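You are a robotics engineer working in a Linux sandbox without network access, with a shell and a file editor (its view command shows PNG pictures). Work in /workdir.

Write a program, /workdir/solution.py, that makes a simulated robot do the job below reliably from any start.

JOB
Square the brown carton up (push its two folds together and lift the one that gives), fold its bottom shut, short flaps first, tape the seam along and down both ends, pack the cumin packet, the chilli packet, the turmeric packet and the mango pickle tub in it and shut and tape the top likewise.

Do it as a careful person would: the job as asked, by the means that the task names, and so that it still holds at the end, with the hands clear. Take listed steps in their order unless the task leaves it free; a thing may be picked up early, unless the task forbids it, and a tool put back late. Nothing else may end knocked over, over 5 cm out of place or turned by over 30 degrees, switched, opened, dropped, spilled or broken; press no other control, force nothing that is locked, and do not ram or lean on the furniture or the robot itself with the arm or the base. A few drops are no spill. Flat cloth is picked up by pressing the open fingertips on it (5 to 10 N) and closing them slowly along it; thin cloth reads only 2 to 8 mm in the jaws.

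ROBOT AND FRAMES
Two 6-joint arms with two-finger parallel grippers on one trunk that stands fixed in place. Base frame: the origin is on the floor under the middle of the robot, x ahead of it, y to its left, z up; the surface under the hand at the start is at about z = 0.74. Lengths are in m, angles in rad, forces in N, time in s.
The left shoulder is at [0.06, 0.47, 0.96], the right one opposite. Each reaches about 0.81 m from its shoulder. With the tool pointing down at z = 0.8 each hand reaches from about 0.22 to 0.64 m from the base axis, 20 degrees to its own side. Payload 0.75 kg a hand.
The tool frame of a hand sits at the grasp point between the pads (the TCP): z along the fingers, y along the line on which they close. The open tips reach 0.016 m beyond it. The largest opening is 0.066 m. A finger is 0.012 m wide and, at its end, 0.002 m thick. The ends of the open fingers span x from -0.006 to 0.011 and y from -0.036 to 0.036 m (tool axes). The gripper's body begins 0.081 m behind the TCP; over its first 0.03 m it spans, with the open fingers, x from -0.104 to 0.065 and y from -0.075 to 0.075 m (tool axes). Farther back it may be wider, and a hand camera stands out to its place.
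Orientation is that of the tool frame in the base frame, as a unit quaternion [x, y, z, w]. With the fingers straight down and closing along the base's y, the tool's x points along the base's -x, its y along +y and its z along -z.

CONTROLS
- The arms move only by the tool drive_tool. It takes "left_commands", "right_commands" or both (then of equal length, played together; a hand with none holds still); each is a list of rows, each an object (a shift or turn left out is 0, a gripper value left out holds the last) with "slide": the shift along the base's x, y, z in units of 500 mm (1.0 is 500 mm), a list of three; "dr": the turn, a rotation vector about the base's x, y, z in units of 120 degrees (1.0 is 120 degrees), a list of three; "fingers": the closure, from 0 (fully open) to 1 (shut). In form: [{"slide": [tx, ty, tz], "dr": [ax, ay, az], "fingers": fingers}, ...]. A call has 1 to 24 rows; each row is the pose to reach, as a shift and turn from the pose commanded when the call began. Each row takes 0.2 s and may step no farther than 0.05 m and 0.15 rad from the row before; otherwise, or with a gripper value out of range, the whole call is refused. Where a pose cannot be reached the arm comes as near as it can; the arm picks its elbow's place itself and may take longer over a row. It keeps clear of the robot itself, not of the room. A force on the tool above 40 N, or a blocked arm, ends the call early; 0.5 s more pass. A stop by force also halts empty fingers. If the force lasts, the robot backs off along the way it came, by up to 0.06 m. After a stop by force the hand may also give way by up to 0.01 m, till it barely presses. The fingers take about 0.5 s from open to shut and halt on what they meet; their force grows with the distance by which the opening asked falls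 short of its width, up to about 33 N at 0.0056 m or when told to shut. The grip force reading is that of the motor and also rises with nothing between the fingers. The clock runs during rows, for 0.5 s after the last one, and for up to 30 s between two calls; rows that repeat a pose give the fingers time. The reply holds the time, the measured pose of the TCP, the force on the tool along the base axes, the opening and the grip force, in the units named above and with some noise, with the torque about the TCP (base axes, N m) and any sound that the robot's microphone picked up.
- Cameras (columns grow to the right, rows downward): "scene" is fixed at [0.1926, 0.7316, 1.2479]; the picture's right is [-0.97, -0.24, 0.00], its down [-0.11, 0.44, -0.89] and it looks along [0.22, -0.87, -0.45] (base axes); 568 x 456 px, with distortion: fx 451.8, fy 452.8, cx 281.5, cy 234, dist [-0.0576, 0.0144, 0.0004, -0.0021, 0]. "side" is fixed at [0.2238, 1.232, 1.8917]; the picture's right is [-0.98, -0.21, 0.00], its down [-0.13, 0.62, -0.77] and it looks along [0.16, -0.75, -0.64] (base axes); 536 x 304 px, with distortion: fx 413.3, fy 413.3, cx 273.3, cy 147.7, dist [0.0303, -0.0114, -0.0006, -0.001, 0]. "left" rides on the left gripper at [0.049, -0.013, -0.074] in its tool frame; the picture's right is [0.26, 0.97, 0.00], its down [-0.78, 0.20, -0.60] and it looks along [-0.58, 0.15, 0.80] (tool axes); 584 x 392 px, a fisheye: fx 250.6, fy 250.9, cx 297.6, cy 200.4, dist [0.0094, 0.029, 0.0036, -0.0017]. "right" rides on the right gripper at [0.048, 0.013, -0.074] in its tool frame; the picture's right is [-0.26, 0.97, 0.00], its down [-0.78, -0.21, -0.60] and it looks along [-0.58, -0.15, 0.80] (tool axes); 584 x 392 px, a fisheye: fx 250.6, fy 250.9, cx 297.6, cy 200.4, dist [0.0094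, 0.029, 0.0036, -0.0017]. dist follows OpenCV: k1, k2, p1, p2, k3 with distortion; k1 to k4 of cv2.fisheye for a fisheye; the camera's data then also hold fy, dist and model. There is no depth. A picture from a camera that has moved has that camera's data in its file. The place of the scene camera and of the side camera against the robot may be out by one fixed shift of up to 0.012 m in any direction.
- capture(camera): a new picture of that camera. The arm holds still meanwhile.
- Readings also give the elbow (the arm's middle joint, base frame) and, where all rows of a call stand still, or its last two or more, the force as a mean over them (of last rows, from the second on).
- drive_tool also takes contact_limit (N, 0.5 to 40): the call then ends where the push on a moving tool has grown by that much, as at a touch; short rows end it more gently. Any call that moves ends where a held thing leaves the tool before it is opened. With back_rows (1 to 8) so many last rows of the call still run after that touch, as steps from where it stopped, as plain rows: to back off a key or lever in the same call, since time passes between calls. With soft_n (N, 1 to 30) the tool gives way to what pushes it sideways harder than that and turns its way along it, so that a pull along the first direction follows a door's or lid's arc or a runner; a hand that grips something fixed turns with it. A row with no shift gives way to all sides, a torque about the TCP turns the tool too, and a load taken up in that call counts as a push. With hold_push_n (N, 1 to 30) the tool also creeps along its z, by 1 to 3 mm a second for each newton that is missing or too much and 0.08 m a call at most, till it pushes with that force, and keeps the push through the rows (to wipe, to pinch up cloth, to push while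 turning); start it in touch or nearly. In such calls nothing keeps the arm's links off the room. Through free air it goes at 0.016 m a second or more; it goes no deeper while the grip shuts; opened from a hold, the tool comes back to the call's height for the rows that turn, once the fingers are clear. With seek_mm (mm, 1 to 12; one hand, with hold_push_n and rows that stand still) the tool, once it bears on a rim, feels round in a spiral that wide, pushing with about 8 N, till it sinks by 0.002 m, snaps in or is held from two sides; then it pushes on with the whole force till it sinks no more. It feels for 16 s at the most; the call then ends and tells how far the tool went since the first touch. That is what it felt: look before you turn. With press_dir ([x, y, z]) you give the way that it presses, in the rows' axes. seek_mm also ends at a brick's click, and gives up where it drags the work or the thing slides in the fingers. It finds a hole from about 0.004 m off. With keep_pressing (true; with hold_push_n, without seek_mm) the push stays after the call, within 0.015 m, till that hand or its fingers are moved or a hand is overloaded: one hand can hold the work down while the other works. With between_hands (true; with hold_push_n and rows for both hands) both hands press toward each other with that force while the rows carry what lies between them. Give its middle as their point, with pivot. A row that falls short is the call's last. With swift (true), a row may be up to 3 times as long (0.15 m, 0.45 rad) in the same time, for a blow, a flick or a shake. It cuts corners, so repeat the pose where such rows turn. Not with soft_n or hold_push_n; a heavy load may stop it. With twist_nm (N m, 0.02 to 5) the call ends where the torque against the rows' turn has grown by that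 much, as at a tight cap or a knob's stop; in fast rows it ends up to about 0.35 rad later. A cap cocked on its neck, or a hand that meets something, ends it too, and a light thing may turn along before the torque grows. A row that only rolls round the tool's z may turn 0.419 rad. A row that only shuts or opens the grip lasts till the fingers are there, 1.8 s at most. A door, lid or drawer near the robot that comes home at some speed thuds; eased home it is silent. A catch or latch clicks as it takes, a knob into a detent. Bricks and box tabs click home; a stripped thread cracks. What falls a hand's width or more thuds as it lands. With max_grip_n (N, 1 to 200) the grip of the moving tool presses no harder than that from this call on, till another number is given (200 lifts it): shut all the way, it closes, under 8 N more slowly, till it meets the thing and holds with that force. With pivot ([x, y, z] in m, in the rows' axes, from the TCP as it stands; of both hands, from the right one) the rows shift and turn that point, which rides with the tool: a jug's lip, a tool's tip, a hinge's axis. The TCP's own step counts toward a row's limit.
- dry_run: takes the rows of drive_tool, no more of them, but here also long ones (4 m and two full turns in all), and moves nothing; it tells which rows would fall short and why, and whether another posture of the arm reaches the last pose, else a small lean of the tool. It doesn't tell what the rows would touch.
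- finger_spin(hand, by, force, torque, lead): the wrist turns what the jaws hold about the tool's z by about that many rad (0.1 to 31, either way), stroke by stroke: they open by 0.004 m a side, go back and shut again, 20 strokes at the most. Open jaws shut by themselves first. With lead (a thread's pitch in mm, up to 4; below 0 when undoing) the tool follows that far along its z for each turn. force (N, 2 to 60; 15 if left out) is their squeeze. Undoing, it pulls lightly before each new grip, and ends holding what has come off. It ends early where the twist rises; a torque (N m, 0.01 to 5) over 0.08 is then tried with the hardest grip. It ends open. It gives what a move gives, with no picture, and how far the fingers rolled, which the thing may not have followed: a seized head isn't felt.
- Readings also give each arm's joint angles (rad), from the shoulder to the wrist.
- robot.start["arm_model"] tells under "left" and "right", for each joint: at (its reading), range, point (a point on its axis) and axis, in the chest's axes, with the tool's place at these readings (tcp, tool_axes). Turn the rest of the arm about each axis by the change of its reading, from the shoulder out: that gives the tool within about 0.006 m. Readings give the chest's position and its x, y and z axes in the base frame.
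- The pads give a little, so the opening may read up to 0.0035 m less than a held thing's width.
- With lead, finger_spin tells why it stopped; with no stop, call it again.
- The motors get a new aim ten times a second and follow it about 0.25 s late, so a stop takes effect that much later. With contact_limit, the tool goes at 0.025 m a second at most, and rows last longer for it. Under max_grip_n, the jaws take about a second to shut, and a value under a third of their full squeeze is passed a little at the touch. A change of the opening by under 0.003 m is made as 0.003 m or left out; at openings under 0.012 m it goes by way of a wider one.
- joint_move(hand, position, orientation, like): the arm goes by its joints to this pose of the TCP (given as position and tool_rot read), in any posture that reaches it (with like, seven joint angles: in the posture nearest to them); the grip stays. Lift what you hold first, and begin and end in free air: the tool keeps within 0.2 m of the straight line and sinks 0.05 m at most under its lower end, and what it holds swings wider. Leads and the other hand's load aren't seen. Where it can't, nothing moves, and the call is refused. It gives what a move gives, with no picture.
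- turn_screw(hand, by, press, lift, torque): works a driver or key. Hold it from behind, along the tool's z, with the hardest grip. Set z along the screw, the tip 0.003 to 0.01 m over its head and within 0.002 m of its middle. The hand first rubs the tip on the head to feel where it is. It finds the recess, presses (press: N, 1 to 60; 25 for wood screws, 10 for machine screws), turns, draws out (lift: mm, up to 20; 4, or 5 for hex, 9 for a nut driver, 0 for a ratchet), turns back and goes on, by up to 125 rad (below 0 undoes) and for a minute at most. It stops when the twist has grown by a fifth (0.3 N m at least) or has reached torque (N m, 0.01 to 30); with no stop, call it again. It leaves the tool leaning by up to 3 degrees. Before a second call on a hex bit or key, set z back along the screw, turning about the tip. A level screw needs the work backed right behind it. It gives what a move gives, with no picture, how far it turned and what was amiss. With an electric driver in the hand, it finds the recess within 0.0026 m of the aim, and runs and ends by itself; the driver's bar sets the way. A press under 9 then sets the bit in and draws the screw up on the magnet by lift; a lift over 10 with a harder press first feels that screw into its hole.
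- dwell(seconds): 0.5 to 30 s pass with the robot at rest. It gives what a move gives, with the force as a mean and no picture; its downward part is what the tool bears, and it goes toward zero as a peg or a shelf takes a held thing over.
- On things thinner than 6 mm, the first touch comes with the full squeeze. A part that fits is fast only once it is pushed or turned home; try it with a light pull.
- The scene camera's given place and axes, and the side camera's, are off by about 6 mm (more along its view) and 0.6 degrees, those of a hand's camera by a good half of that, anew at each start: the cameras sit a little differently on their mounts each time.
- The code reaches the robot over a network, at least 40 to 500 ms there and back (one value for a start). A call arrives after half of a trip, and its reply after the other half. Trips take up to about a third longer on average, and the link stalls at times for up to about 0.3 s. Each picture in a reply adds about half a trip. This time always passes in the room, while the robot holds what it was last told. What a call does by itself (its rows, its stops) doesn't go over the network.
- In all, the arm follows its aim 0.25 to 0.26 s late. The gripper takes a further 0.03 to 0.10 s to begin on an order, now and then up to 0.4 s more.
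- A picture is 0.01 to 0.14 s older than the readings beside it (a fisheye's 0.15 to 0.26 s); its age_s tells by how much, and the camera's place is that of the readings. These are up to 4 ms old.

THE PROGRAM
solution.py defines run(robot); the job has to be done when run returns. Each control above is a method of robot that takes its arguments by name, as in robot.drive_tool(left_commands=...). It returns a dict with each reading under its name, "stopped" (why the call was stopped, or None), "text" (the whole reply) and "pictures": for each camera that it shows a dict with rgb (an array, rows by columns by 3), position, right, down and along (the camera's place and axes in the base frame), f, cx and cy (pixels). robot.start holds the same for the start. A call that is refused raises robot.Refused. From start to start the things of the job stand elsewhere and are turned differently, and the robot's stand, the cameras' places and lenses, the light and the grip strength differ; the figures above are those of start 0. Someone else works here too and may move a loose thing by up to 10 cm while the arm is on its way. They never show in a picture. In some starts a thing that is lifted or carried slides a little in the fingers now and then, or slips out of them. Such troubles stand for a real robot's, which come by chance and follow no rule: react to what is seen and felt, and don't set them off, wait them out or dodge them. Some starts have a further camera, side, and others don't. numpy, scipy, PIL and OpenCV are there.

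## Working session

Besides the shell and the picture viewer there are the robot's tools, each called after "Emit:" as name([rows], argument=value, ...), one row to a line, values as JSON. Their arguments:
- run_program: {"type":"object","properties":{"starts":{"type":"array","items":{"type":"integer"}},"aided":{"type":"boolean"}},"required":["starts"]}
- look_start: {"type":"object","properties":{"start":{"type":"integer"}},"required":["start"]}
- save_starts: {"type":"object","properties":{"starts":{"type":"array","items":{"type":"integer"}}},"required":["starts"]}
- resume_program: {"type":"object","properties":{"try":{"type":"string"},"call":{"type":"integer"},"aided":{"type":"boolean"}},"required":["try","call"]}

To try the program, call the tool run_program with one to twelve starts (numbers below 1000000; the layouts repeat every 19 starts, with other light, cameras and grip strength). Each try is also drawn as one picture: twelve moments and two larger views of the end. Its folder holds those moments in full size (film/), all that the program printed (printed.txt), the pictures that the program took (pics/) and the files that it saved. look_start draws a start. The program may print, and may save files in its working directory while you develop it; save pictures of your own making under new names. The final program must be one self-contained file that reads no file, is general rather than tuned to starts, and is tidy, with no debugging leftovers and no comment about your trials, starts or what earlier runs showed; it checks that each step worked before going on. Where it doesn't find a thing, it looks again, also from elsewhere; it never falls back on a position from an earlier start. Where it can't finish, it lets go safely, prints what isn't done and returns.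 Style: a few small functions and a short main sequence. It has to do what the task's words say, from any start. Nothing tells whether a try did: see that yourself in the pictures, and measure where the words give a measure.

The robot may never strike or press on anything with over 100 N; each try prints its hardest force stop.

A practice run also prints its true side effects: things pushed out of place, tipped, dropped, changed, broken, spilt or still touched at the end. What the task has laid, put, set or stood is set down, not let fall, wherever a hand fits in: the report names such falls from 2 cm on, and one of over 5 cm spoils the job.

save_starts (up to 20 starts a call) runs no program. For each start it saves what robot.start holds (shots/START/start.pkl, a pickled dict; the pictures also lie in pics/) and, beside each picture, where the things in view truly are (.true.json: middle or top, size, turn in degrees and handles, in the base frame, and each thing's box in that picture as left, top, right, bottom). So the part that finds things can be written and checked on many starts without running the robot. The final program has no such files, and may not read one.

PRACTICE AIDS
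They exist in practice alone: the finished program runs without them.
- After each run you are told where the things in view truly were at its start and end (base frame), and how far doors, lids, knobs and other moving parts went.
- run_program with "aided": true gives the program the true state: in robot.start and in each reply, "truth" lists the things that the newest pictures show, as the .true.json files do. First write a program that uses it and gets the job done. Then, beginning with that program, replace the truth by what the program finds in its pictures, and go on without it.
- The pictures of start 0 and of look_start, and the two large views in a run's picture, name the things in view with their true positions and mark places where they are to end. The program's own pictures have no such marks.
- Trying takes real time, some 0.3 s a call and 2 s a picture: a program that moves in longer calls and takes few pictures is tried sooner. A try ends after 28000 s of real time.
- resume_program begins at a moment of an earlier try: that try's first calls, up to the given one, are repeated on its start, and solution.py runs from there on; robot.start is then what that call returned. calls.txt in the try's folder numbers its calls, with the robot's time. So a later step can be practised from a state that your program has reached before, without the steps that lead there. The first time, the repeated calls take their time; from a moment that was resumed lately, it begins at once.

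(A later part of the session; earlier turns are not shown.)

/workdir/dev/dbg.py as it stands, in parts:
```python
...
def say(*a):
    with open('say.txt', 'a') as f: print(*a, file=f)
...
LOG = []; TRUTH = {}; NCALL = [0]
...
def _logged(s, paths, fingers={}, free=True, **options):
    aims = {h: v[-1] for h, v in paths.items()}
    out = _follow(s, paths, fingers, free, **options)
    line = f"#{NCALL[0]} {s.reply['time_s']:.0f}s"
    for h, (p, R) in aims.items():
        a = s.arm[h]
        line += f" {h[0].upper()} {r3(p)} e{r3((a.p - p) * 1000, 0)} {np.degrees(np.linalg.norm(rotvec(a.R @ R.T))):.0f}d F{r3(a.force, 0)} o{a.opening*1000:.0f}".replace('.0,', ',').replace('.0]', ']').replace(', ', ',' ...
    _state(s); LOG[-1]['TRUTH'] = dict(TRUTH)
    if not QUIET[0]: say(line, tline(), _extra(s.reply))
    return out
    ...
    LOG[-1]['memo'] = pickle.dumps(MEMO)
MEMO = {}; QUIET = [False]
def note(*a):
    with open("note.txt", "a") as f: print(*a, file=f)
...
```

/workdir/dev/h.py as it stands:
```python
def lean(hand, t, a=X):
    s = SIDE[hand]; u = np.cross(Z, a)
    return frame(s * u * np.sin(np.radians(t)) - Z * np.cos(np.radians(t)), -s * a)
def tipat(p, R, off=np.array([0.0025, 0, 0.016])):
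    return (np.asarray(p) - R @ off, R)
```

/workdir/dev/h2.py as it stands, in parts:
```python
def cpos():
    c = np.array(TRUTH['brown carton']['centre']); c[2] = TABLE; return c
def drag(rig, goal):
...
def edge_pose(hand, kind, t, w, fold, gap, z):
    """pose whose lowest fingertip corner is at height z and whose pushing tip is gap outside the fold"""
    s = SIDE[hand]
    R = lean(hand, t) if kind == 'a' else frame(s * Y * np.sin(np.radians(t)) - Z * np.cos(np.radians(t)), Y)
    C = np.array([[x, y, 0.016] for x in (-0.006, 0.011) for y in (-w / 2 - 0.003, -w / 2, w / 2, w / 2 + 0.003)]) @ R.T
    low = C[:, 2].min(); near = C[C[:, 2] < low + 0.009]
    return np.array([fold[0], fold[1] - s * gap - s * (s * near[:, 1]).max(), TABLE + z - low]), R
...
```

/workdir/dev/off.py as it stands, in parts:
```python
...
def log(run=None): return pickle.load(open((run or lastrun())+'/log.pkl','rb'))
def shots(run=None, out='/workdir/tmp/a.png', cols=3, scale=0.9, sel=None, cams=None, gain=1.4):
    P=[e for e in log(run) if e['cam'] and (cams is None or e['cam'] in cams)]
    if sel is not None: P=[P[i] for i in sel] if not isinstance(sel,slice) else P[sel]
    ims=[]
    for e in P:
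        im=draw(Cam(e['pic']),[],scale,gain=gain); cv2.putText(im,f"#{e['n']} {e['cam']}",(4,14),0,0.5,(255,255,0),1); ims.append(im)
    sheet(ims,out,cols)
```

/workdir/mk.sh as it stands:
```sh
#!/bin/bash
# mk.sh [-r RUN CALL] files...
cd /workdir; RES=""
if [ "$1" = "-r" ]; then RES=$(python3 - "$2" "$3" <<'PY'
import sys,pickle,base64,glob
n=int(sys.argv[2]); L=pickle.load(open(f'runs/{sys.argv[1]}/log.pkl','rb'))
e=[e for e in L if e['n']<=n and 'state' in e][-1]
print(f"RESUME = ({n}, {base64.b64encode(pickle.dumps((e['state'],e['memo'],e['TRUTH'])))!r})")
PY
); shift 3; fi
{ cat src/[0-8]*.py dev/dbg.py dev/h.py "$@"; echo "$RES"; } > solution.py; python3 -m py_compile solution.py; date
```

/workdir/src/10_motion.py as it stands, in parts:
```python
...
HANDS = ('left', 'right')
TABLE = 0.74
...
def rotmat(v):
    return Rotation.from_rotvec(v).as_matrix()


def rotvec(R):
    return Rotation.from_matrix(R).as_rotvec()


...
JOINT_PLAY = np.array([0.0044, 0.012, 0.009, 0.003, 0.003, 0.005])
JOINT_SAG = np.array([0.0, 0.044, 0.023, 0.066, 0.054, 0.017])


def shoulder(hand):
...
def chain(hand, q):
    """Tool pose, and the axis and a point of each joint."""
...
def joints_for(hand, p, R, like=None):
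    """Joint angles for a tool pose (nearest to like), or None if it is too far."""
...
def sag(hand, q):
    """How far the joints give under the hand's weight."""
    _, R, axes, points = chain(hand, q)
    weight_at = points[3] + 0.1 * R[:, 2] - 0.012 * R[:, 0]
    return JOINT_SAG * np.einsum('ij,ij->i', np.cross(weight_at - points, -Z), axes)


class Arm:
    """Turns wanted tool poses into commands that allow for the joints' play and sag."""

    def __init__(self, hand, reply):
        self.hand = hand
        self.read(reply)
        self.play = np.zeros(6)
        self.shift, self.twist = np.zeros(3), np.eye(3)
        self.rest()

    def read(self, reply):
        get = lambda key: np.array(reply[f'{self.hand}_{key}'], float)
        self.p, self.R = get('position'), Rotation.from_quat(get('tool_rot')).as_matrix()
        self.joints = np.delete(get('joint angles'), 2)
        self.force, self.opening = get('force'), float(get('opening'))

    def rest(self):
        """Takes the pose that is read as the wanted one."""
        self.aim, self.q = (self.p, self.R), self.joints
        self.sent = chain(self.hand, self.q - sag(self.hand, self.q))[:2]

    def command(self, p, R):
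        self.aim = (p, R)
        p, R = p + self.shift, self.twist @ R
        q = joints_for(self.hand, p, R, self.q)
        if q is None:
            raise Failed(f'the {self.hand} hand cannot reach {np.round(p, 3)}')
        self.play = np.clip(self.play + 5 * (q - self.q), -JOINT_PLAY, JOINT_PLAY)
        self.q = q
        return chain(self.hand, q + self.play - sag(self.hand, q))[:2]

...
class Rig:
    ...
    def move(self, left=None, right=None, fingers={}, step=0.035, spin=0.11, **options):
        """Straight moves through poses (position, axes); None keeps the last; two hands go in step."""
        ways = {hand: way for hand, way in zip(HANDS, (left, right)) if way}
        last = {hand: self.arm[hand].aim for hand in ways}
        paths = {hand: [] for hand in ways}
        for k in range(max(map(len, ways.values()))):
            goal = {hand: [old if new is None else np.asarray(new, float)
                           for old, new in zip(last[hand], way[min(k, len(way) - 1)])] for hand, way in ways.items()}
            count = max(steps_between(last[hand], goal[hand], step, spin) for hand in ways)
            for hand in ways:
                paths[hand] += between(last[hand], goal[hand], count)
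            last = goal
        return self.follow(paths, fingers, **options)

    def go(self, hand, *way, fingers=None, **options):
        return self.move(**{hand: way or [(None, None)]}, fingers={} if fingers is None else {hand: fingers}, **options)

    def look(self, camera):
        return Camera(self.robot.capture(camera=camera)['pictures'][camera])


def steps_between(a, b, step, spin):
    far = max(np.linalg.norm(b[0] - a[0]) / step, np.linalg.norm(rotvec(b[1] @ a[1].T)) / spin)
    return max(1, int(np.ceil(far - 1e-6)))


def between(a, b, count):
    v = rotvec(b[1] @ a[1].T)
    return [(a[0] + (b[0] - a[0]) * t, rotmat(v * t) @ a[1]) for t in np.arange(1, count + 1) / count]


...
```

```bash
cd /workdir; cat > dev/kp.py <<'EOF'
exec(open('/workdir/dev/off.py').read())
rows={h:[] for h in HANDS}
for run in sorted(glob.glob('/workdir/runs/017*')):
    L=log(run)
    for h in HANDS:
        D=[]
        for e in L:
            if 'state' not in e or e['o']['stopped']: continue
            s=e['state'][h]; q=s['joints']; qc=joints_for(h,*s['sent'],q)
            p,R,ax,pt=chain(h,q)
            F=np.array(e['o'][h+'_force']); T=np.array(e['o'][h+'_ft_torque'])
            tau=np.einsum('ij,ij->i',np.cross(p-pt,F)+T,ax)
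            D.append(np.r_[q-qc,tau,sag(h,q)])
        D=np.array(D); out=[]
        for j in range(6):
            A=np.c_[D[:,6+j],D[:,12+j],np.ones(len(D))] if j else np.c_[D[:,6],np.zeros(len(D)),np.ones(len(D))]
            c=np.linalg.lstsq(A,D[:,j],rcond=None)[0]; r=D[:,j]-A@c
            out.append(f"{1/c[0]:.0f}({c[1]:.1f},{r.std()*1000:.1f},{D[:,6+j].std():.1f})")
        print(run[-8:],h,*out)
EOF
python3 dev/kp.py
```

```text
7_start1 left 113(0.0,4.1,0.9) 178(0.7,4.8,1.7) 269(1.9,3.1,1.2) 2539(-6.3,4.4,0.2) 741(0.7,5.0,0.9) 29(-4.9,4.2,0.1)
7_start1 right 86(0.0,7.1,1.1) 224(0.5,6.5,3.1) 247(1.1,3.4,2.3) 331(-8.6,8.4,0.4) 267(0.2,5.9,1.1) 19(335.8,8.2,0.1)
_start20 left 103(0.0,4.6,0.9) 181(0.5,4.2,1.7) 301(2.8,2.3,1.2) 112(-4.8,4.8,0.3) 390(1.2,5.5,0.9) 56(24.6,6.4,0.1)
_start20 right 79(0.0,6.7,1.1) 229(0.4,6.7,3.4) 277(1.7,3.4,2.4) 390(-9.2,8.9,0.5) 226(0.2,6.1,1.2) 14(-786.2,9.0,0.1)
7_start3 left 128(0.0,4.8,0.7) 184(1.2,4.7,1.4) 280(2.0,2.8,1.5) 1056(3.7,5.2,0.3) 2117(0.9,3.6,0.8) 30(-18.0,5.2,0.1)
7_start3 right 105(0.0,6.9,0.8) 198(1.0,7.4,2.3) 281(-0.1,3.4,2.3) -434(-4.0,7.9,0.4) 808(2.4,4.7,1.1) 9(463.0,8.4,0.1)
7_start5 left 206(0.0,3.3,0.6) 183(1.7,4.7,1.4) 260(2.9,3.5,1.5) 608(-6.3,6.6,0.3) 650(1.2,3.1,0.8) 25(10.4,7.1,0.1)
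7_start5 right 294(0.0,5.1,0.5) 202(0.7,7.3,2.1) 285(1.9,4.0,2.0) 898(-8.4,7.7,0.3) 520(2.1,4.5,1.0) 14(367.7,7.9,0.1)
```

```bash
cd /workdir; python3 - <<'EOF'
s=open('src/10_motion.py').read()
s=s.replace("JOINT_SAG = np.array([0.0, 0.044, 0.023, 0.066, 0.054, 0.017])\n","JOINT_SAG = np.array([0.0, 0.044, 0.023, 0.066, 0.054, 0.017])\nJOINT_STIFFNESS = np.array([68.0, 220.0, 260.0, 120.0, 150.0, 40.0])\n")
s=s.replace('''class Arm:
''','''def give(hand, q, push):
    """How far the joints give when the tool pushes with this force."""
    p, _, axes, points = chain(hand, q)
    return np.einsum('ij,ij->i', np.cross(p - points, push), axes) / JOINT_STIFFNESS


class Arm:
''')
s=s.replace("self.aim, self.q = (self.p, self.R), self.joints","self.aim, self.q = (self.p, self.R, np.zeros(3)), self.joints")
s=s.replace('''    def command(self, p, R):
        self.aim = (p, R)''','''    def command(self, p, R, push):
        self.aim = (p, R, push)''')
s=s.replace("return chain(self.hand, q + self.play - sag(self.hand, q))[:2]","return chain(self.hand, q + self.play - sag(self.hand, q) + give(self.hand, q, push))[:2]")
s=s.replace('''"""Straight moves through poses (position, axes); None keeps the last; two hands go in step."""''','''"""Straight moves through poses (position, axes[, push]); None keeps the last; two hands go in step."""''')
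s=s.replace('''                           for old, new in zip(last[hand], way[min(k, len(way) - 1)])] for hand, way in ways.items()}''','''                           for old, new in zip(last[hand], (*way[min(k, len(way) - 1)], np.zeros(3)))]
                    for hand, way in ways.items()}''')
s=s.replace('''    far = max(np.linalg.norm(b[0] - a[0]) / step, np.linalg.norm(rotvec(b[1] @ a[1].T)) / spin)
''','''    far = max(np.linalg.norm(b[0] - a[0]) / step, np.linalg.norm(rotvec(b[1] @ a[1].T)) / spin,
              *(np.linalg.norm(new - old) / 5 for old, new in zip(a[2:], b[2:])))
''')
s=s.replace('''    return [(a[0] + (b[0] - a[0]) * t, rotmat(v * t) @ a[1]) for t in np.arange(1, count + 1) / count]''','''    return [(a[0] + (b[0] - a[0]) * t, rotmat(v * t) @ a[1], *(old + (new - old) * t for old, new in zip(a[2:], b[2:])))
            for t in np.arange(1, count + 1) / count]''')
open('src/10_motion.py','w').write(s)
d=open('dev/dbg.py').read()
d=d.replace("for h, (p, R) in aims.items():","for h in HANDS if BOTH[0] else aims:\n        p, R = aims.get(h, s.arm[h].aim)[:2]").replace("QUIET = [False]","QUIET = [False]; BOTH = [False]")
open('dev/dbg.py','w').write(d)
EOF
cat >> dev/h2.py <<'EOF'
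def feel_down(rig, hands, step=0.003, most=0.03):
    """lowers the hands in small steps till each bears on something"""
    todo = list(hands)
    for _ in range(int(most / step)):
        rig.move(**{h: [(rig.arm[h].aim[0] - Z * step, None)] for h in todo}, free=False)
        todo = [h for h in todo if not (rig.arm[h].p[2] - rig.arm[h].aim[0][2] > 0.0015 and rig.arm[h].force[2] > 9)]
        if not todo: return True
EOF
cat > dev/e10.py <<'EOF'
def trial(rig):
    gy = TRUTH['blue tape gun']['centre'][1]
    goal = np.array([0.335, gy + 0.375, TABLE])
    V = [(('u', 45, 0.0), ('a', 8, 0.0), 0.003), (('a', 16, 0.0), ('a', 8, 0.0), 0.003), (('u', 45, 0.0), ('a', 26, 0.0), 0.0005), (('a', 22, 0.0), ('a', 26, 0.0), 0.0005)]
    for vl, vr, zl in V:
        QUIET[0] = True; drag(rig, goal); QUIET[0] = False; BOTH[0] = True
        c = cpos(); say('---', vl, vr); l, r = rig.arm['left'], rig.arm['right']
        L = lambda gap, z: [edge_pose('left', *vl, c + Y * 0.105, gap, z)]
        Rr = lambda gap, z: [edge_pose('right', *vr, c - Y * 0.255, gap, z)]
        rig.move(L(0.010, 0.04), Rr(0.012, 0.05), fingers={'left': 1 - vl[2] / 0.066, 'right': 1 - vr[2] / 0.066})
        rig.move(L(0.010, 0.009), Rr(0.012, 0.009), step=0.015)
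        feel_down(rig, HANDS)
        tl = l.p[2] - L(0, 0)[0][0][2]; tr = r.p[2] - Rr(0, 0)[0][0][2]
        rig.move([(l.p, None, -Z * 6)], Rr(0.012, tr + zl + 0.001), free=False)
        rig.go('right', *Rr(0.008, tr + zl), step=0.004)
        for k in range(8):
            rig.go('right', (r.aim[0] + Y * 0.008 + Z * (Rr(0, tr + zl)[0][0][2] - r.p[2]) * 0.6, None), free=False, step=0.004)
            if r.aim[0][1] - r.p[1] > 0.007: break
        z1 = r.p[2] - Rr(0, tr)[0][0][2]; p0 = r.p.copy(); moved = cpos()[1] - c[1]
        res = []
        for push, up in ((12, 0.0), (16, 0.015), (22, 0.02), (28, 0.02), (34, 0.02)):
            st = rig.move([(None, None, -Z * 6 - Y * push)], [(p0 + Z * up, None, Y * push)], free=False, step=0.006)
            res.append(f"{r.force[1]:.0f}N/{(r.p[2]-p0[2])*1000:.0f}mm/{TRUTH['left wall']['now']:.0f}/{TRUTH['brown carton']['tilt']:.0f}" + ('S' if st else ''))
            if st or TRUTH['left wall']['now'] > 4 or r.p[1] - p0[1] > 0.02: break
        note(vl, vr, zl, f'tl {tl*1000:.1f} tr {tr*1000:.1f} z1 {z1*1000:.1f} mv {moved*1000:.0f}', *res, 'OPEN' if TRUTH['left wall']['now'] > 4 else '')
        if len(LOG) < 60: rig.look('left'); rig.look('right')
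        rig.move([(None, None, -Z * 4 - Y * 5)], [(p0 + Z * 0.002, None, Y * 5)], free=False, step=0.006)
        rig.move([(l.p + Y * 0.006 + Z * 0.006, None)] + L(0.02, 0.04), [(p0 - Y * 0.012 + Z * 0.005, None)] + Rr(0.012, 0.05), free=False)
EOF
./mk.sh dev/h2.py dev/e10.py
```

```text
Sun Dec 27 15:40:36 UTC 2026
```

Emit:
run_program(starts=[1,3,5], aided=true)

```text
start 1: the program ran to its end; ended at 173 s after 127 calls; force stops 0; side effects: none; picture: runs/018_start1/film.png
truly, at the start (base frame, m): brown carton middle [0.385, 0.07, 0.742], turned -90.0 degrees; cumin packet middle [0.585, 0.12, 0.758], turned -87.0 degrees; brown carton inside top [0.34, 0.07, 0.818], turned -90.0 degrees; chilli packet middle [0.585, 0.037, 0.758], turned -89.0 degrees; turmeric packet middle [0.585, -0.047, 0.758], turned -93.0 degrees; mango pickle tub middle [0.578, -0.144, 0.774], turned -76.0 degrees; brown carton back bottom flap middle [0.296, -0.08, 0.751], turned to 0.0 degrees (shut 90.0, open 0.0); brown carton back wall middle [0.385, -0.08, 0.751], turned to 178.0 degrees (shut 90.0, open 0.0); brown carton right bottom flap middle [0.3, -0.11, 0.744], turned to -0.0 degrees (shut 90.0, open 0.0); brown carton right wall middle [0.385, -0.11, 0.744], turned to 2.0 degrees (shut 90.0, open 0.0); brown carton back top flap middle [0.474, -0.08, 0.751], turned to 0.0 degrees (shut 90.0, open 0.0); blue tape gun middle [0.419, -0.267, 0.769], turned 0.0 degrees; brown carton front bottom flap middle [0.296, 0.07, 0.742], turned to 0.0 degrees (shut 90.0, open 0.0); brown carton left bottom flap middle [0.3, 0.1, 0.748], turned to 0.0 degrees (shut 90.0, open 0.0); brown carton left wall middle [0.385, 0.1, 0.748], turned to 2.0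 degrees (shut 90.0, open 0.0); brown carton front top flap middle [0.474, 0.07, 0.742], turned to 0.0 degrees (shut 90.0, open 0.0)
truly, at the end (base frame, m): brown carton middle [0.344, 0.112, 0.742], turned -92.0 degrees; cumin packet middle [0.585, 0.12, 0.758], turned -87.0 degrees; brown carton inside top [0.3, 0.114, 0.818], turned -92.0 degrees; chilli packet middle [0.585, 0.037, 0.758], turned -89.0 degrees; turmeric packet middle [0.585, -0.047, 0.758], turned -93.0 degrees; mango pickle tub middle [0.578, -0.144, 0.774], turned -76.0 degrees; brown carton left wall middle [0.345, 0.143, 0.748], turned to 2.0 degrees (shut 90.0, open 0.0); brown carton right wall middle [0.338, -0.068, 0.744], turned to 2.0 degrees (shut 90.0, open 0.0); brown carton left bottom flap middle [0.26, 0.145, 0.748], turned to -0.0 degrees (shut 90.0, open 0.0); brown carton left top flap middle [0.43, 0.14, 0.748], turned to 0.2 degrees (shut 90.0, open 0.0); blue tape gun middle [0.419, -0.267, 0.769], turned 0.0 degrees; brown carton right top flap middle [0.423, -0.07, 0.744], turned to 0.1 degrees (shut 90.0, open 0.0); brown carton back wall middle [0.339, -0.037, 0.751], turned to 178.0 degrees (shut 90.0, open 0.0); brown carton right bottom flap middle [0.254, -0.065, 0.745], turned to 0.2 degrees (shut 90.0, open 0.0); brown carton front bottom flap middle [0.255, 0.115, 0.742], turned to 0.2 degrees (shut 90.0, open 0.0); brown carton front top flap middle [0.433, 0.11, 0.742], turned to 0.2 degrees (shut 90.0, open 0.0)
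truly, parts that move: brown carton back bottom flap turns from 90 (shut) to 0 (open) degrees: 0 at the start, 0 to 0.1 on the way, 0.1 at the end; brown carton back wall turns from 90 (shut) to 0 (open) degrees: 178 at the start, 178 to 178 on the way, 178 at the end; brown carton right bottom flap turns from 90 (shut) to 0 (open) degrees: -0 at the start, -0 to 0.3 on the way, 0.2 at the end; brown carton right wall turns from 90 (shut) to 0 (open) degrees: 2 at the start, 2 to 2 on the way, 2 at the end; brown carton back top flap turns from 90 (shut) to 0 (open) degrees: 0 at the start, 0 to 0.1 on the way, 0.1 at the end; brown carton front bottom flap turns from 90 (shut) to 0 (open) degrees: 0 at the start, 0 to 0.3 on the way, 0.2 at the end; brown carton left bottom flap turns from 90 (shut) to 0 (open) degrees: 0 at the start, 0 to 0.1 on the way, -0 at the end; brown carton left wall turns from 90 (shut) to 0 (open) degrees: 2 at the start, 2 to 2 on the way, 2 at the end

start 3: the program ran to its end; ended at 145 s after 128 calls; force stops 0; side effects: none; picture: runs/018_start3/film.png
truly, at the start (base frame, m): brown carton middle [0.395, 0.065, 0.742], turned -116.0 degrees; cumin packet middle [0.609, 0.124, 0.758], turned -64.0 degrees; brown carton inside top [0.354, 0.084, 0.818], turned -116.0 degrees; chilli packet middle [0.612, 0.04, 0.758], turned -90.0 degrees; turmeric packet middle [0.612, -0.037, 0.758], turned -84.0 degrees; mango pickle tub middle [0.64, -0.13, 0.774], turned 52.0 degrees; brown carton back wall middle [0.329, -0.07, 0.751], turned to 178.0 degrees (shut 90.0, open 0.0); brown carton back top flap middle [0.409, -0.109, 0.751], turned to 0.0 degrees (shut 90.0, open 0.0); brown carton right bottom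 flap middle [0.24, -0.06, 0.744], turned to -0.0 degrees (shut 90.0, open 0.0); brown carton back bottom flap middle [0.249, -0.032, 0.751], turned to 0.0 degrees (shut 90.0, open 0.0); blue tape gun middle [0.421, -0.26, 0.769], turned 4.0 degrees; brown carton left bottom flap middle [0.331, 0.129, 0.748], turned to 0.0 degrees (shut 90.0, open 0.0); brown carton front bottom flap middle [0.315, 0.103, 0.742], turned to 0.0 degrees (shut 90.0, open 0.0); brown carton front top flap middle [0.475, 0.026, 0.742], turned to 0.0 degrees (shut 90.0, open 0.0); brown carton left wall middle [0.408, 0.092, 0.748], turned to 2.0 degrees (shut 90.0, open 0.0); brown carton left top flap middle [0.484, 0.055, 0.748], turned to 0.0 degrees (shut 90.0, open 0.0)
truly, at the end (base frame, m): brown carton middle [0.341, 0.127, 0.742], turned -88.0 degrees; cumin packet middle [0.609, 0.124, 0.758], turned -64.0 degrees; brown carton inside top [0.297, 0.125, 0.818], turned -88.0 degrees; chilli packet middle [0.612, 0.04, 0.758], turned -90.0 degrees; turmeric packet middle [0.612, -0.037, 0.758], turned -84.0 degrees; mango pickle tub middle [0.64, -0.13, 0.774], turned 52.0 degrees; brown carton left wall middle [0.34, 0.157, 0.748], turned to 2.0 degrees (shut 90.0, open 0.0); brown carton left top flap middle [0.425, 0.16, 0.748], turned to 0.1 degrees (shut 90.0, open 0.0); blue tape gun middle [0.421, -0.26, 0.769], turned 4.0 degrees; brown carton left bottom flap middle [0.255, 0.154, 0.748], turned to 0.1 degrees (shut 90.0, open 0.0); brown carton right wall middle [0.348, -0.053, 0.744], turned to 2.0 degrees (shut 90.0, open 0.0); brown carton front top flap middle [0.43, 0.13, 0.742], turned to 0.1 degrees (shut 90.0, open 0.0); brown carton right bottom flap middle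 [0.263, -0.056, 0.744], turned to 0.0 degrees (shut 90.0, open 0.0); brown carton front bottom flap middle [0.253, 0.124, 0.742], turned to 0.2 degrees (shut 90.0, open 0.0); brown carton back wall middle [0.347, -0.023, 0.751], turned to 178.0 degrees (shut 90.0, open 0.0); brown carton right top flap middle [0.432, -0.05, 0.744], turned to 0.0 degrees (shut 90.0, open 0.0)
truly, parts that move: brown carton back wall turns from 90 (shut) to 0 (open) degrees: 178 at the start, 171.5 to 178 on the way, 178 at the end; brown carton back top flap turns from 90 (shut) to 0 (open) degrees: 0 at the start, 0 to 0 on the way, 0 at the end; brown carton right bottom flap turns from 90 (shut) to 0 (open) degrees: -0 at the start, -0.1 to -0 on the way, 0 at the end; brown carton back bottom flap turns from 90 (shut) to 0 (open) degrees: 0 at the start, 0 to 0.1 on the way, 0.1 at the end; brown carton left bottom flap turns from 90 (shut) to 0 (open) degrees: 0 at the start, 0 to 0.1 on the way, 0.1 at the end; brown carton front bottom flap turns from 90 (shut) to 0 (open) degrees: 0 at the start, 0 to 0.3 on the way, 0.2 at the end; brown carton front top flap turns from 90 (shut) to 0 (open) degrees: 0 at the start, 0 to 0.2 on the way, 0.1 at the end; brown carton left wall turns from 90 (shut) to 0 (open) degrees: 2 at the start, 2 to 8.5 on the way, 2 at the end

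start 5: the program ran to its end; ended at 148 s after 118 calls; force stops 0; side effects: none; picture: runs/018_start5/film.png
truly, at the start (base frame, m): brown carton middle [0.346, 0.079, 0.742], turned -76.0 degrees; cumin packet middle [0.599, 0.144, 0.758], turned -59.0 degrees; brown carton inside top [0.302, 0.068, 0.818], turned -76.0 degrees; chilli packet middle [0.58, 0.055, 0.758], turned -83.0 degrees; turmeric packet middle [0.586, -0.029, 0.758], turned -115.0 degrees; mango pickle tub middle [0.603, -0.152, 0.774], turned -28.0 degrees; brown carton back bottom flap middle [0.295, -0.088, 0.751], turned to 0.0 degrees (shut 90.0, open 0.0); brown carton back wall middle [0.382, -0.067, 0.751], turned to 178.0 degrees (shut 90.0, open 0.0); blue tape gun middle [0.415, -0.273, 0.769], turned 1.0 degrees; brown carton back top flap middle [0.468, -0.046, 0.751], turned to 0.0 degrees (shut 90.0, open 0.0); brown carton left top flap middle [0.421, 0.128, 0.748], turned to 0.0 degrees (shut 90.0, open 0.0); brown carton left wall middle [0.338, 0.108, 0.748], turned to 2.0 degrees (shut 90.0, open 0.0); brown carton front bottom flap middle [0.259, 0.057, 0.742], turned to 0.0 degrees (shut 90.0, open 0.0); brown carton front top flap middle [0.432, 0.1, 0.742], turned to 0.0 degrees (shut 90.0, open 0.0); brown carton left bottom flap middle [0.256, 0.087, 0.748], turned to 0.0 degrees (shut 90.0, open 0.0)
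truly, at the end (base frame, m): brown carton middle [0.333, 0.111, 0.742], turned -88.0 degrees; cumin packet middle [0.599, 0.144, 0.758], turned -59.0 degrees; brown carton inside top [0.289, 0.109, 0.818], turned -88.0 degrees; chilli packet middle [0.58, 0.055, 0.758], turned -83.0 degrees; turmeric packet middle [0.586, -0.029, 0.758], turned -115.0 degrees; mango pickle tub middle [0.603, -0.152, 0.774], turned -28.0 degrees; brown carton left wall middle [0.332, 0.141, 0.748], turned to 2.0 degrees (shut 90.0, open 0.0); brown carton left top flap middle [0.417, 0.144, 0.748], turned to 0.1 degrees (shut 90.0, open 0.0); blue tape gun middle [0.415, -0.273, 0.769], turned 1.0 degrees; brown carton right wall middle [0.341, -0.069, 0.744], turned to 2.0 degrees (shut 90.0, open 0.0); brown carton left bottom flap middle [0.247, 0.137, 0.748], turned to 0.1 degrees (shut 90.0, open 0.0); brown carton front top flap middle [0.422, 0.114, 0.742], turned to 0.1 degrees (shut 90.0, open 0.0); brown carton right bottom flap middle [0.256, -0.073, 0.744], turned to 0.1 degrees (shut 90.0, open 0.0); brown carton back wall middle [0.339, -0.039, 0.751], turned to 178.0 degrees (shut 90.0, open 0.0); brown carton right top flap middle [0.426, -0.066, 0.745], turned to 0.4 degrees (shut 90.0, open 0.0); brown carton front bottom flap middle [0.245, 0.107, 0.742], turned to 0.1 degrees (shut 90.0, open 0.0)
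truly, parts that move: brown carton back bottom flap turns from 90 (shut) to 0 (open) degrees: 0 at the start, 0 to 0 on the way, 0 at the end; brown carton back wall turns from 90 (shut) to 0 (open) degrees: 178 at the start, 173.1 to 178 on the way, 178 at the end; brown carton back top flap turns from 90 (shut) to 0 (open) degrees: 0 at the start, 0 to 0 on the way, 0 at the end; brown carton left top flap turns from 90 (shut) to 0 (open) degrees: 0 at the start, 0 to 0.1 on the way, 0.1 at the end; brown carton left wall turns from 90 (shut) to 0 (open) degrees: 2 at the start, 2 to 6.9 on the way, 2 at the end; brown carton front bottom flap turns from 90 (shut) to 0 (open) degrees: 0 at the start, 0 to 0.2 on the way, 0.1 at the end; brown carton front top flap turns from 90 (shut) to 0 (open) degrees: 0 at the start, 0 to 0.1 on the way, 0.1 at the end; brown carton left bottom flap turns from 90 (shut) to 0 (open) degrees: 0 at the start, 0 to 0.1 on the way, 0.1 at the end
```

```bash
cd /workdir; for r in runs/018*; do echo $r; cat $r/note.txt; done; head -24 runs/018_start1/say.txt | cut -c1-200
```

```text
runs/018_start1
('u', 45, 0.0) ('a', 8, 0.0) 0.003 tl -21.0 tr 1.1 z1 0.8 mv 25 -1N/0mm/2/1 -10N/14mm/2/1 -17N/19mm/2/2 -23N/19mm/2/2 -25N/19mm/2/2 
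('a', 16, 0.0) ('a', 8, 0.0) 0.003 tl -21.2 tr 1.3 z1 2.9 mv 12 -1N/0mm/2/0 -11N/12mm/2/1 -22N/18mm/2/2 -26N/19mm/2/3 3N/19mm/2/0S 
('u', 45, 0.0) ('a', 26, 0.0) 0.0005 tl -20.6 tr 2.2 z1 0.5 mv 25 -16N/0mm/2/0 -10N/13mm/2/3 -18N/18mm/2/3 -23N/18mm/2/3 -1N/17mm/2/3S 
('a', 22, 0.0) ('a', 26, 0.0) 0.0005 tl -3.7 tr 2.1 z1 0.5 mv 16 -14N/0mm/2/0 -13N/10mm/2/2 -16N/15mm/2/3 -23N/16mm/2/3 0N/15mm/2/3S 
runs/018_start3
('u', 45, 0.0) ('a', 8, 0.0) 0.003 tl -20.7 tr -1.5 z1 1.0 mv 32 -1N/-1mm/2/1 -8N/11mm/2/1 -16N/17mm/2/2 -25N/18mm/2/2 -5N/18mm/2/0S 
('a', 16, 0.0) ('a', 8, 0.0) 0.003 tl -20.9 tr -1.3 z1 2.3 mv 19 -2N/0mm/2/0 -10N/14mm/2/2 -16N/21mm/8/0 OPEN
('u', 45, 0.0) ('a', 26, 0.0) 0.0005 tl -20.6 tr -3.2 z1 -0.2 mv 27 -6N/0mm/2/0 -8N/14mm/4/1 -13N/22mm/7/1 OPEN
('a', 22, 0.0) ('a', 26, 0.0) 0.0005 tl -20.8 tr -3.4 z1 0.2 mv 24 -18N/-0mm/2/0 -11N/14mm/6/0 OPEN
runs/018_start5
('u', 45, 0.0) ('a', 8, 0.0) 0.003 tl -21.1 tr -1.6 z1 1.2 mv 30 -4N/-1mm/2/1 -8N/14mm/6/1 OPEN
('a', 16, 0.0) ('a', 8, 0.0) 0.003 tl -3.2 tr -1.8 z1 1.5 mv 21 -5N/-0mm/2/1 -1N/22mm/2/0 
('u', 45, 0.0) ('a', 26, 0.0) 0.0005 tl -21.4 tr -2.6 z1 -0.6 mv 31 -10N/0mm/2/0 -9N/14mm/5/1 OPEN
('a', 22, 0.0) ('a', 26, 0.0) 0.0005 tl -3.7 tr -2.5 z1 -0.4 mv 23 -17N/0mm/2/0 -10N/15mm/7/0 OPEN
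--- ('u', 45, 0.0) ('a', 8, 0.0)
#11 19s L [0.334,0.236,0.793] e[-0,-3,-1] 0d F[2,-1,3] o0 R [0.334,-0.167,0.807] e[-2,3,-1] 0d F[6,8,-5] o0 C [0.334, 0.108, 0.742] -88 0 lw=2.0 
#12 20s L [0.334,0.236,0.762] e[2,0,1] 0d F[-5,1,6] o0 R [0.334,-0.167,0.766] e[-2,-1,-1] 0d F[0,2,4] o0 C [0.334, 0.108, 0.742] -88 0 lw=2.0 
#13 22s L [0.334,0.236,0.759] e[3,1,1] 1d F[-3,2,4] o0 R [0.334,-0.167,0.763] e[-2,-3,-1] 1d F[-3,-2,3] o0 C [0.334, 0.108, 0.742] -88 0 lw=2.0 
#14 23s L [0.334,0.236,0.756] e[2,1,-0] 1d F[-4,1,5] o0 R [0.334,-0.167,0.76] e[-3,-3,-2] 1d F[-7,-6,8] o0 C [0.334, 0.108, 0.742] -88 0 lw=2.0 
#15 24s L [0.334,0.236,0.753] e[2,1,1] 1d F[-4,1,5] o0 R [0.334,-0.167,0.757] e[-3,-3,1] 1d F[-9,-7,14] o0 C [0.334, 0.108, 0.742] -88 0 lw=2.0 
#16 25s L [0.334,0.236,0.75] e[2,1,1] 1d F[-4,3,5] o0 R [0.334,-0.167,0.754] e[-3,-3,4] 1d F[-10,-9,21] o0 C [0.334, 0.108, 0.742] -88 0 lw=2.0 
#17 26s L [0.334,0.236,0.747] e[2,1,1] 1d F[-4,2,6] o0 R [0.334,-0.167,0.754] e[-3,-3,4] 1d F[-10,-10,21] o0 C [0.334, 0.108, 0.742] -88 0 lw=2.0 
#18 27s L [0.334,0.236,0.744] e[2,1,0] 1d F[-4,2,6] o0 R [0.334,-0.167,0.754] e[-3,-3,4] 1d F[-11,-10,21] o0 C [0.334, 0.108, 0.742] -88 0 lw=2.0 
#19 28s L [0.334,0.236,0.741] e[2,1,0] 1d F[-4,2,6] o0 R [0.334,-0.167,0.754] e[-3,-3,4] 1d F[-11,-10,20] o0 C [0.334, 0.108, 0.742] -88 0 lw=2.0 
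#20 29s L [0.334,0.236,0.738] e[1,1,1] 1d F[-3,2,6] o0 R [0.334,-0.167,0.754] e[-3,-3,4] 1d F[-10,-9,21] o0 C [0.334, 0.108, 0.742] -88 0 lw=2.0 
#21 30s L [0.334,0.236,0.735] e[2,1,1] 1d F[-4,1,6] o0 R [0.334,-0.167,0.754] e[-3,-3,4] 1d F[-10,-10,22] o0 C [0.334, 0.108, 0.742] -88 0 lw=2.0 
#22 31s L [0.334,0.236,0.732] e[1,1,-0] 1d F[-4,2,6] o0 R [0.334,-0.167,0.754] e[-3,-3,4] 1d F[-10,-10,21] o0 C [0.334, 0.108, 0.742] -88 0 lw=2.0 
#23 32s L [0.335,0.238,0.732] e[-2,1,-3] 1d F[-4,1,5] o0 R [0.334,-0.167,0.762] e[-1,-4,-1] 1d F[1,1,-6] o0 C [0.334, 0.108, 0.742] -88 0 lw=2.0 
#24 33s L [0.335,0.238,0.732] e[-2,1,-3] 1d F[-3,1,4] o0 R [0.334,-0.163,0.762] e[3,0,1] 0d F[-5,-7,3] o0 C [0.334, 0.108, 0.742] -88 0 lw=2.0 
#25 35s L [0.335,0.238,0.732] e[-2,1,-3] 1d F[-3,1,4] o0 R [0.334,-0.155,0.761] e[-0,-1,-1] 0d F[-6,-7,3] o0 C [0.334, 0.108, 0.742] -88 0 lw=2.0 
#26 36s L [0.335,0.238,0.732] e[-2,1,-3] 1d F[-2,0,3] o0 R [0.334,-0.147,0.762] e[-0,-1,-0] 0d F[-6,-7,2] o0 C [0.334, 0.112, 0.742] -88 0 lw=2.0 
#27 37s L [0.335,0.238,0.732] e[-2,1,-3] 1d F[-2,1,4] o0 R [0.334,-0.139,0.762] e[-1,-1,1] 0d F[-5,-8,3] o0 C [0.334, 0.12, 0.742] -89 0 lw=2.0 
#28 39s L [0.335,0.238,0.732] e[-2,1,-3] 1d F[-1,1,4] o0 R [0.334,-0.131,0.761] e[-0,-2,0] 0d F[-6,-9,4] o0 C [0.334, 0.127, 0.742] -88 0 lw=2.0 
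#29 40s L [0.335,0.238,0.732] e[0,3,-3] 1d F[-2,2,4] o0 R [0.334,-0.123,0.761] e[2,-7,-1] 1d F[-7,-11,5] o0 C [0.335, 0.131, 0.743] -88 1 lw=2.0 
#30 42s L [0.335,0.238,0.732] e[2,5,-4] 1d F[-1,4,4] o0 R [0.334,-0.115,0.762] e[4,-12,-3] 1d F[-8,-16,7] o0 C [0.337, 0.133, 0.744] -88 1 lw=2.0 
#31 43s L [0.335,0.238,0.732] e[0,4,-4] 1d F[-4,16,6] o0 R [0.338,-0.127,0.759] e[-1,-1,0] 0d F[8,-1,-5] o0 C [0.335, 0.132, 0.744] -88 1 lw=2.0 
#32 44s L [0.335,0.238,0.732] e[-1,2,-4] 1d F[1,15,2] o0 R [0.338,-0.127,0.774] e[-3,-3,-1] 1d F[6,-10,-7] o0 C [0.335, 0.13, 0.748] -88 1 lw=2.0 
#33 46s L [0.335,0.238,0.732] e[-3,1,-5] 1d F[-4,22,4] o0 R [0.338,-0.127,0.779] e[-4,-3,-1] 1d F[4,-17,-8] o0 C [0.333, 0.13, 0.748] -88 2 lw=2.0 
```

```bash
cd /workdir; grep -B4 -A1 -E "lw=([4-9]|[1-9][0-9])\." runs/018_start5/say.txt | cut -c1-190 | head -30; grep -h -i -E "stopp|left the" runs/018*/say.txt | cut -c150-400 | head -4;  python3 -c "
exec(open('dev/off.py').read())
shots('runs/018_start5',cols=2,scale=1.2)"
```

```text
#33 42s L [0.337,0.234,0.732] e[-2,1,-4] 1d F[-3,0,4] o0 R [0.336,-0.134,0.759] e[0,-1,1] 0d F[-5,-7,3] o0 C [0.339, 0.127, 0.742] -88 0 lw=2.0 
#34 43s L [0.337,0.234,0.732] e[-1,2,-4] 1d F[-2,1,4] o0 R [0.336,-0.126,0.758] e[1,-5,-1] 0d F[-6,-10,3] o0 C [0.34, 0.131, 0.743] -87 1 lw=2.0 
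#35 44s L [0.337,0.234,0.732] e[2,5,-5] 1d F[-1,5,3] o0 R [0.336,-0.118,0.759] e[4,-9,-2] 1d F[-6,-13,4] o0 C [0.342, 0.135, 0.743] -87 1 lw=2.0 
#36 45s L [0.337,0.234,0.732] e[1,4,-5] 1d F[-6,15,5] o0 R [0.34,-0.127,0.757] e[-2,-1,-1] 0d F[8,-4,-7] o0 C [0.341, 0.135, 0.743] -87 1 lw=2.0 
#37 47s L [0.337,0.234,0.732] e[-1,1,-5] 1d F[-2,17,1] o0 R [0.34,-0.127,0.772] e[-2,-2,-1] 1d F[6,-8,-8] o0 C [0.335, 0.132, 0.743] -90 1 lw=6.3 
#40 48s L [0.337,0.234,0.732] e[-1,1,-4] 1d F[-1,5,4] o0 R [0.34,-0.127,0.759] e[-4,-2,-1] 1d F[-3,-7,4] o0 C [0.335, 0.132, 0.744] -90 1 lw=2.0 
--
#88 108s L [0.34,0.24,0.732] e[-3,1,-4] 1d F[-4,1,4] o0 R [0.339,-0.124,0.757] e[0,-1,1] 0d F[-5,-7,3] o0 C [0.34, 0.136, 0.742] -89 0 lw=2.0 
#89 110s L [0.34,0.24,0.732] e[-1,3,-4] 0d F[-2,3,4] o0 R [0.339,-0.116,0.757] e[4,-6,-1] 1d F[-5,-10,5] o0 C [0.341, 0.139, 0.742] -89 0 lw=2.0 
#90 111s L [0.34,0.24,0.732] e[1,6,-5] 1d F[-2,6,3] o0 R [0.339,-0.108,0.757] e[8,-11,-1] 2d F[-6,-14,6] o0 C [0.342, 0.142, 0.742] -90 0 lw=2.0 
#91 112s L [0.34,0.24,0.732] e[1,6,-6] 1d F[-4,19,4] o0 R [0.347,-0.12,0.756] e[-2,-0,0] 0d F[2,-10,4] o0 C [0.342, 0.142, 0.742] -89 0 lw=2.0 
#92 114s L [0.34,0.24,0.732] e[-2,3,-6] 1d F[-3,20,5] o0 R [0.347,-0.12,0.771] e[-3,-2,-1] 1d F[8,-9,-7] o0 C [0.339, 0.139, 0.743] -90 1 lw=4.7 
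#93 115s L [0.34,0.24,0.732] e[0,2,-5] 1d F[2,6,2] o0 R [0.347,-0.12,0.758] e[0,-3,0] 0d F[-6,-10,4] o0 C [0.34, 0.139, 0.742] -90 0 lw=2.0 
--
#112 140s L [0.339,0.22,0.755] e[-3,2,-0] 1d F[4,-3,-6] o0 R [0.34,-0.151,0.757] e[2,-1,-1] 0d F[-5,-6,4] o0 C [0.337, 0.109, 0.742] -89 0 lw=2.0 
#113 141s L [0.339,0.22,0.755] e[-2,5,-1] 1d F[4,-0,-5] o0 R [0.34,-0.143,0.758] e[4,-5,-2] 1d F[-6,-9,4] o0 C [0.336, 0.112, 0.742] -88 0 lw=2.0 
#114 143s L [0.339,0.22,0.755] e[-1,8,-1] 1d F[5,3,-6] o0 R [0.34,-0.135,0.758] e[8,-10,-2] 1d F[-6,-14,4] o0 C [0.335, 0.115, 0.742] -88 0 lw=2.0 
#115 144s L [0.339,0.22,0.755] e[-2,8,-1] 1d F[5,12,-3] o0 R [0.348,-0.146,0.756] e[-0,-0,0] 0d F[-6,-17,5] o0 C [0.334, 0.115, 0.742] -88 0 lw=2.0 
#116 145s L [0.339,0.22,0.755] e[-4,6,-2] 1d F[1,17,-5] o0 R [0.348,-0.146,0.771] e[0,-1,0] 0d F[8,-10,-8] o0 C [0.335, 0.113, 0.742] -88 0 lw=6.9 
#117 147s L [0.339,0.22,0.755] e[-4,4,-1] 1d F[1,6,-4] o0 R [0.348,-0.146,0.758] e[-1,-3,-1] 0d F[-6,-9,4] o0 C [0.335, 0.112, 0.744] -87 1 lw=2.0 
pped in row 2 (left hand): the arm was blocked (hand on something outside); the commanded pose is now the measured one
topped in row 2 (left hand): the arm was blocked (hand on something outside); the commanded pose is now the measured one
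pped in row 2 (left hand): the arm was blocked (hand on something outside); the commanded pose is now the measured one
opped in row 2 (right hand): the arm was blocked (hand on something outside); the commanded pose is now the measured one
```

View /workdir/tmp/a.png

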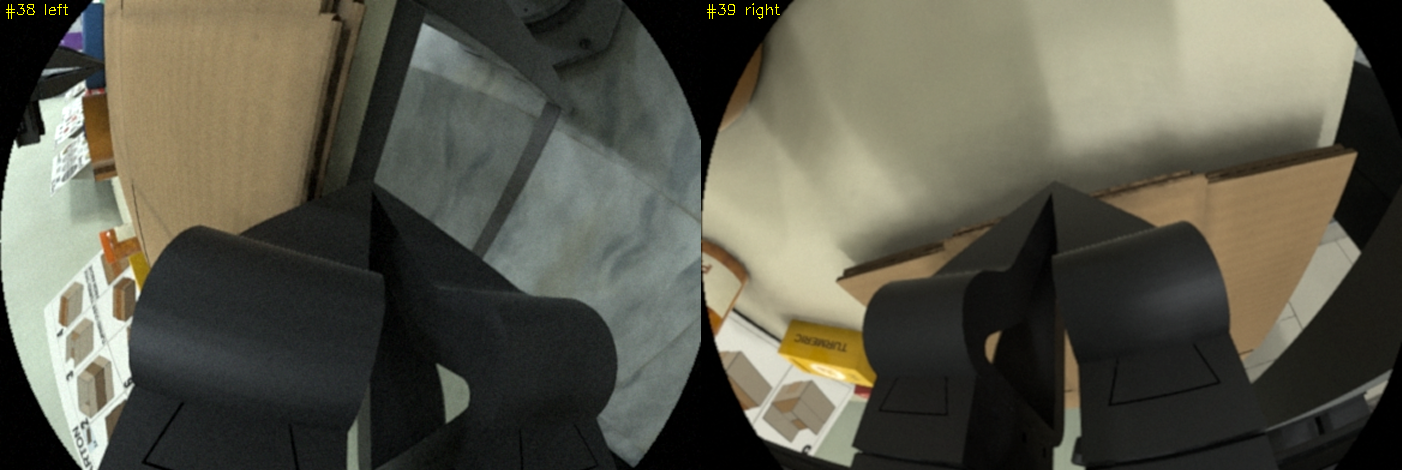

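```bash
cd /workdir; cat > dev/e10.py <<'EOF'
def trial(rig):
    gy = TRUTH['blue tape gun']['centre'][1]
    goal = np.array([0.335, gy + 0.35, TABLE])
    V = [(('u', 45, 0.0), ('a', 31, 0.0), 0.0008), (('u', 38, 0.0), ('a', 28, 0.0), 0.0008), (('u', 45, 0.0), ('a', 12, 0.0), 0.002)]
    for vl, vr, zl in V:
        QUIET[0] = True; drag(rig, goal); QUIET[0] = False; BOTH[0] = True
        c = cpos(); say('---', vl, vr); l, r = rig.arm['left'], rig.arm['right']
        L = lambda gap, z: [edge_pose('left', *vl, c + Y * 0.105, gap, z)]
        Rr = lambda gap, z: [edge_pose('right', *vr, c - Y * 0.255, gap, z)]
        rig.move(L(0.008, 0.04), Rr(0.010, 0.05), fingers={'left': 1 - vl[2] / 0.066, 'right': 1 - vr[2] / 0.066})
        rig.move(L(0.008, 0.009), Rr(0.010, 0.009), step=0.015)
        feel_down(rig, HANDS)
        tl = l.p[2] - L(0, 0)[0][0][2]; tr = r.p[2] - Rr(0, 0)[0][0][2]
        rig.move(None, Rr(0.010, tr + zl + 0.001), free=False)
        rig.go('right', *Rr(0.006, tr + zl), step=0.004)
        for k in range(8):
            rig.go('right', (r.aim[0] + Y * 0.008 + Z * (Rr(0, tr + zl)[0][0][2] - r.p[2]) * 0.6, None), free=False, step=0.004)
            if r.aim[0][1] - r.p[1] > 0.007: break
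        z1 = r.p[2] - Rr(0, tr)[0][0][2]; p0 = r.p.copy(); moved = cpos()[1] - c[1]
        res = []
        for push, up in ((14, 0.0), (16, 0.015), (22, 0.02), (28, 0.02)):
            st = rig.move([(None, None, -Y * push * 0.7)], [(p0 + Z * up, None, Y * push)], free=False, step=0.006)
            res.append(f"{l.force[1]:.0f}N/{(r.p[2]-p0[2])*1000:.0f}mm/{TRUTH['left wall']['now']:.0f}/{TRUTH['brown carton']['tilt']:.0f}" + ('S' if st else ''))
            if st or TRUTH['left wall']['now'] > 4 or r.p[1] - p0[1] > 0.02: break
        note(vl, vr, zl, f'tl {tl*1000:.1f} {(l.p[2] - L(0, tl)[0][0][2])*1000:.1f} tr {tr*1000:.1f} z1 {z1*1000:.1f} mv {moved*1000:.0f}', *res, 'OPEN' if TRUTH['left wall']['now'] > 4 else '')
        rig.move([(None, None, -Y * 3)], [(p0 + Z * 0.002, None, Y * 5)], free=False, step=0.006)
        rig.move([(l.p + Y * 0.006 + Z * 0.006, None)] + L(0.02, 0.04), [(p0 - Y * 0.012 + Z * 0.005, None)] + Rr(0.012, 0.05), free=False)
EOF
./mk.sh dev/h2.py dev/e10.py
```

```text
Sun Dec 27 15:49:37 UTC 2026
```

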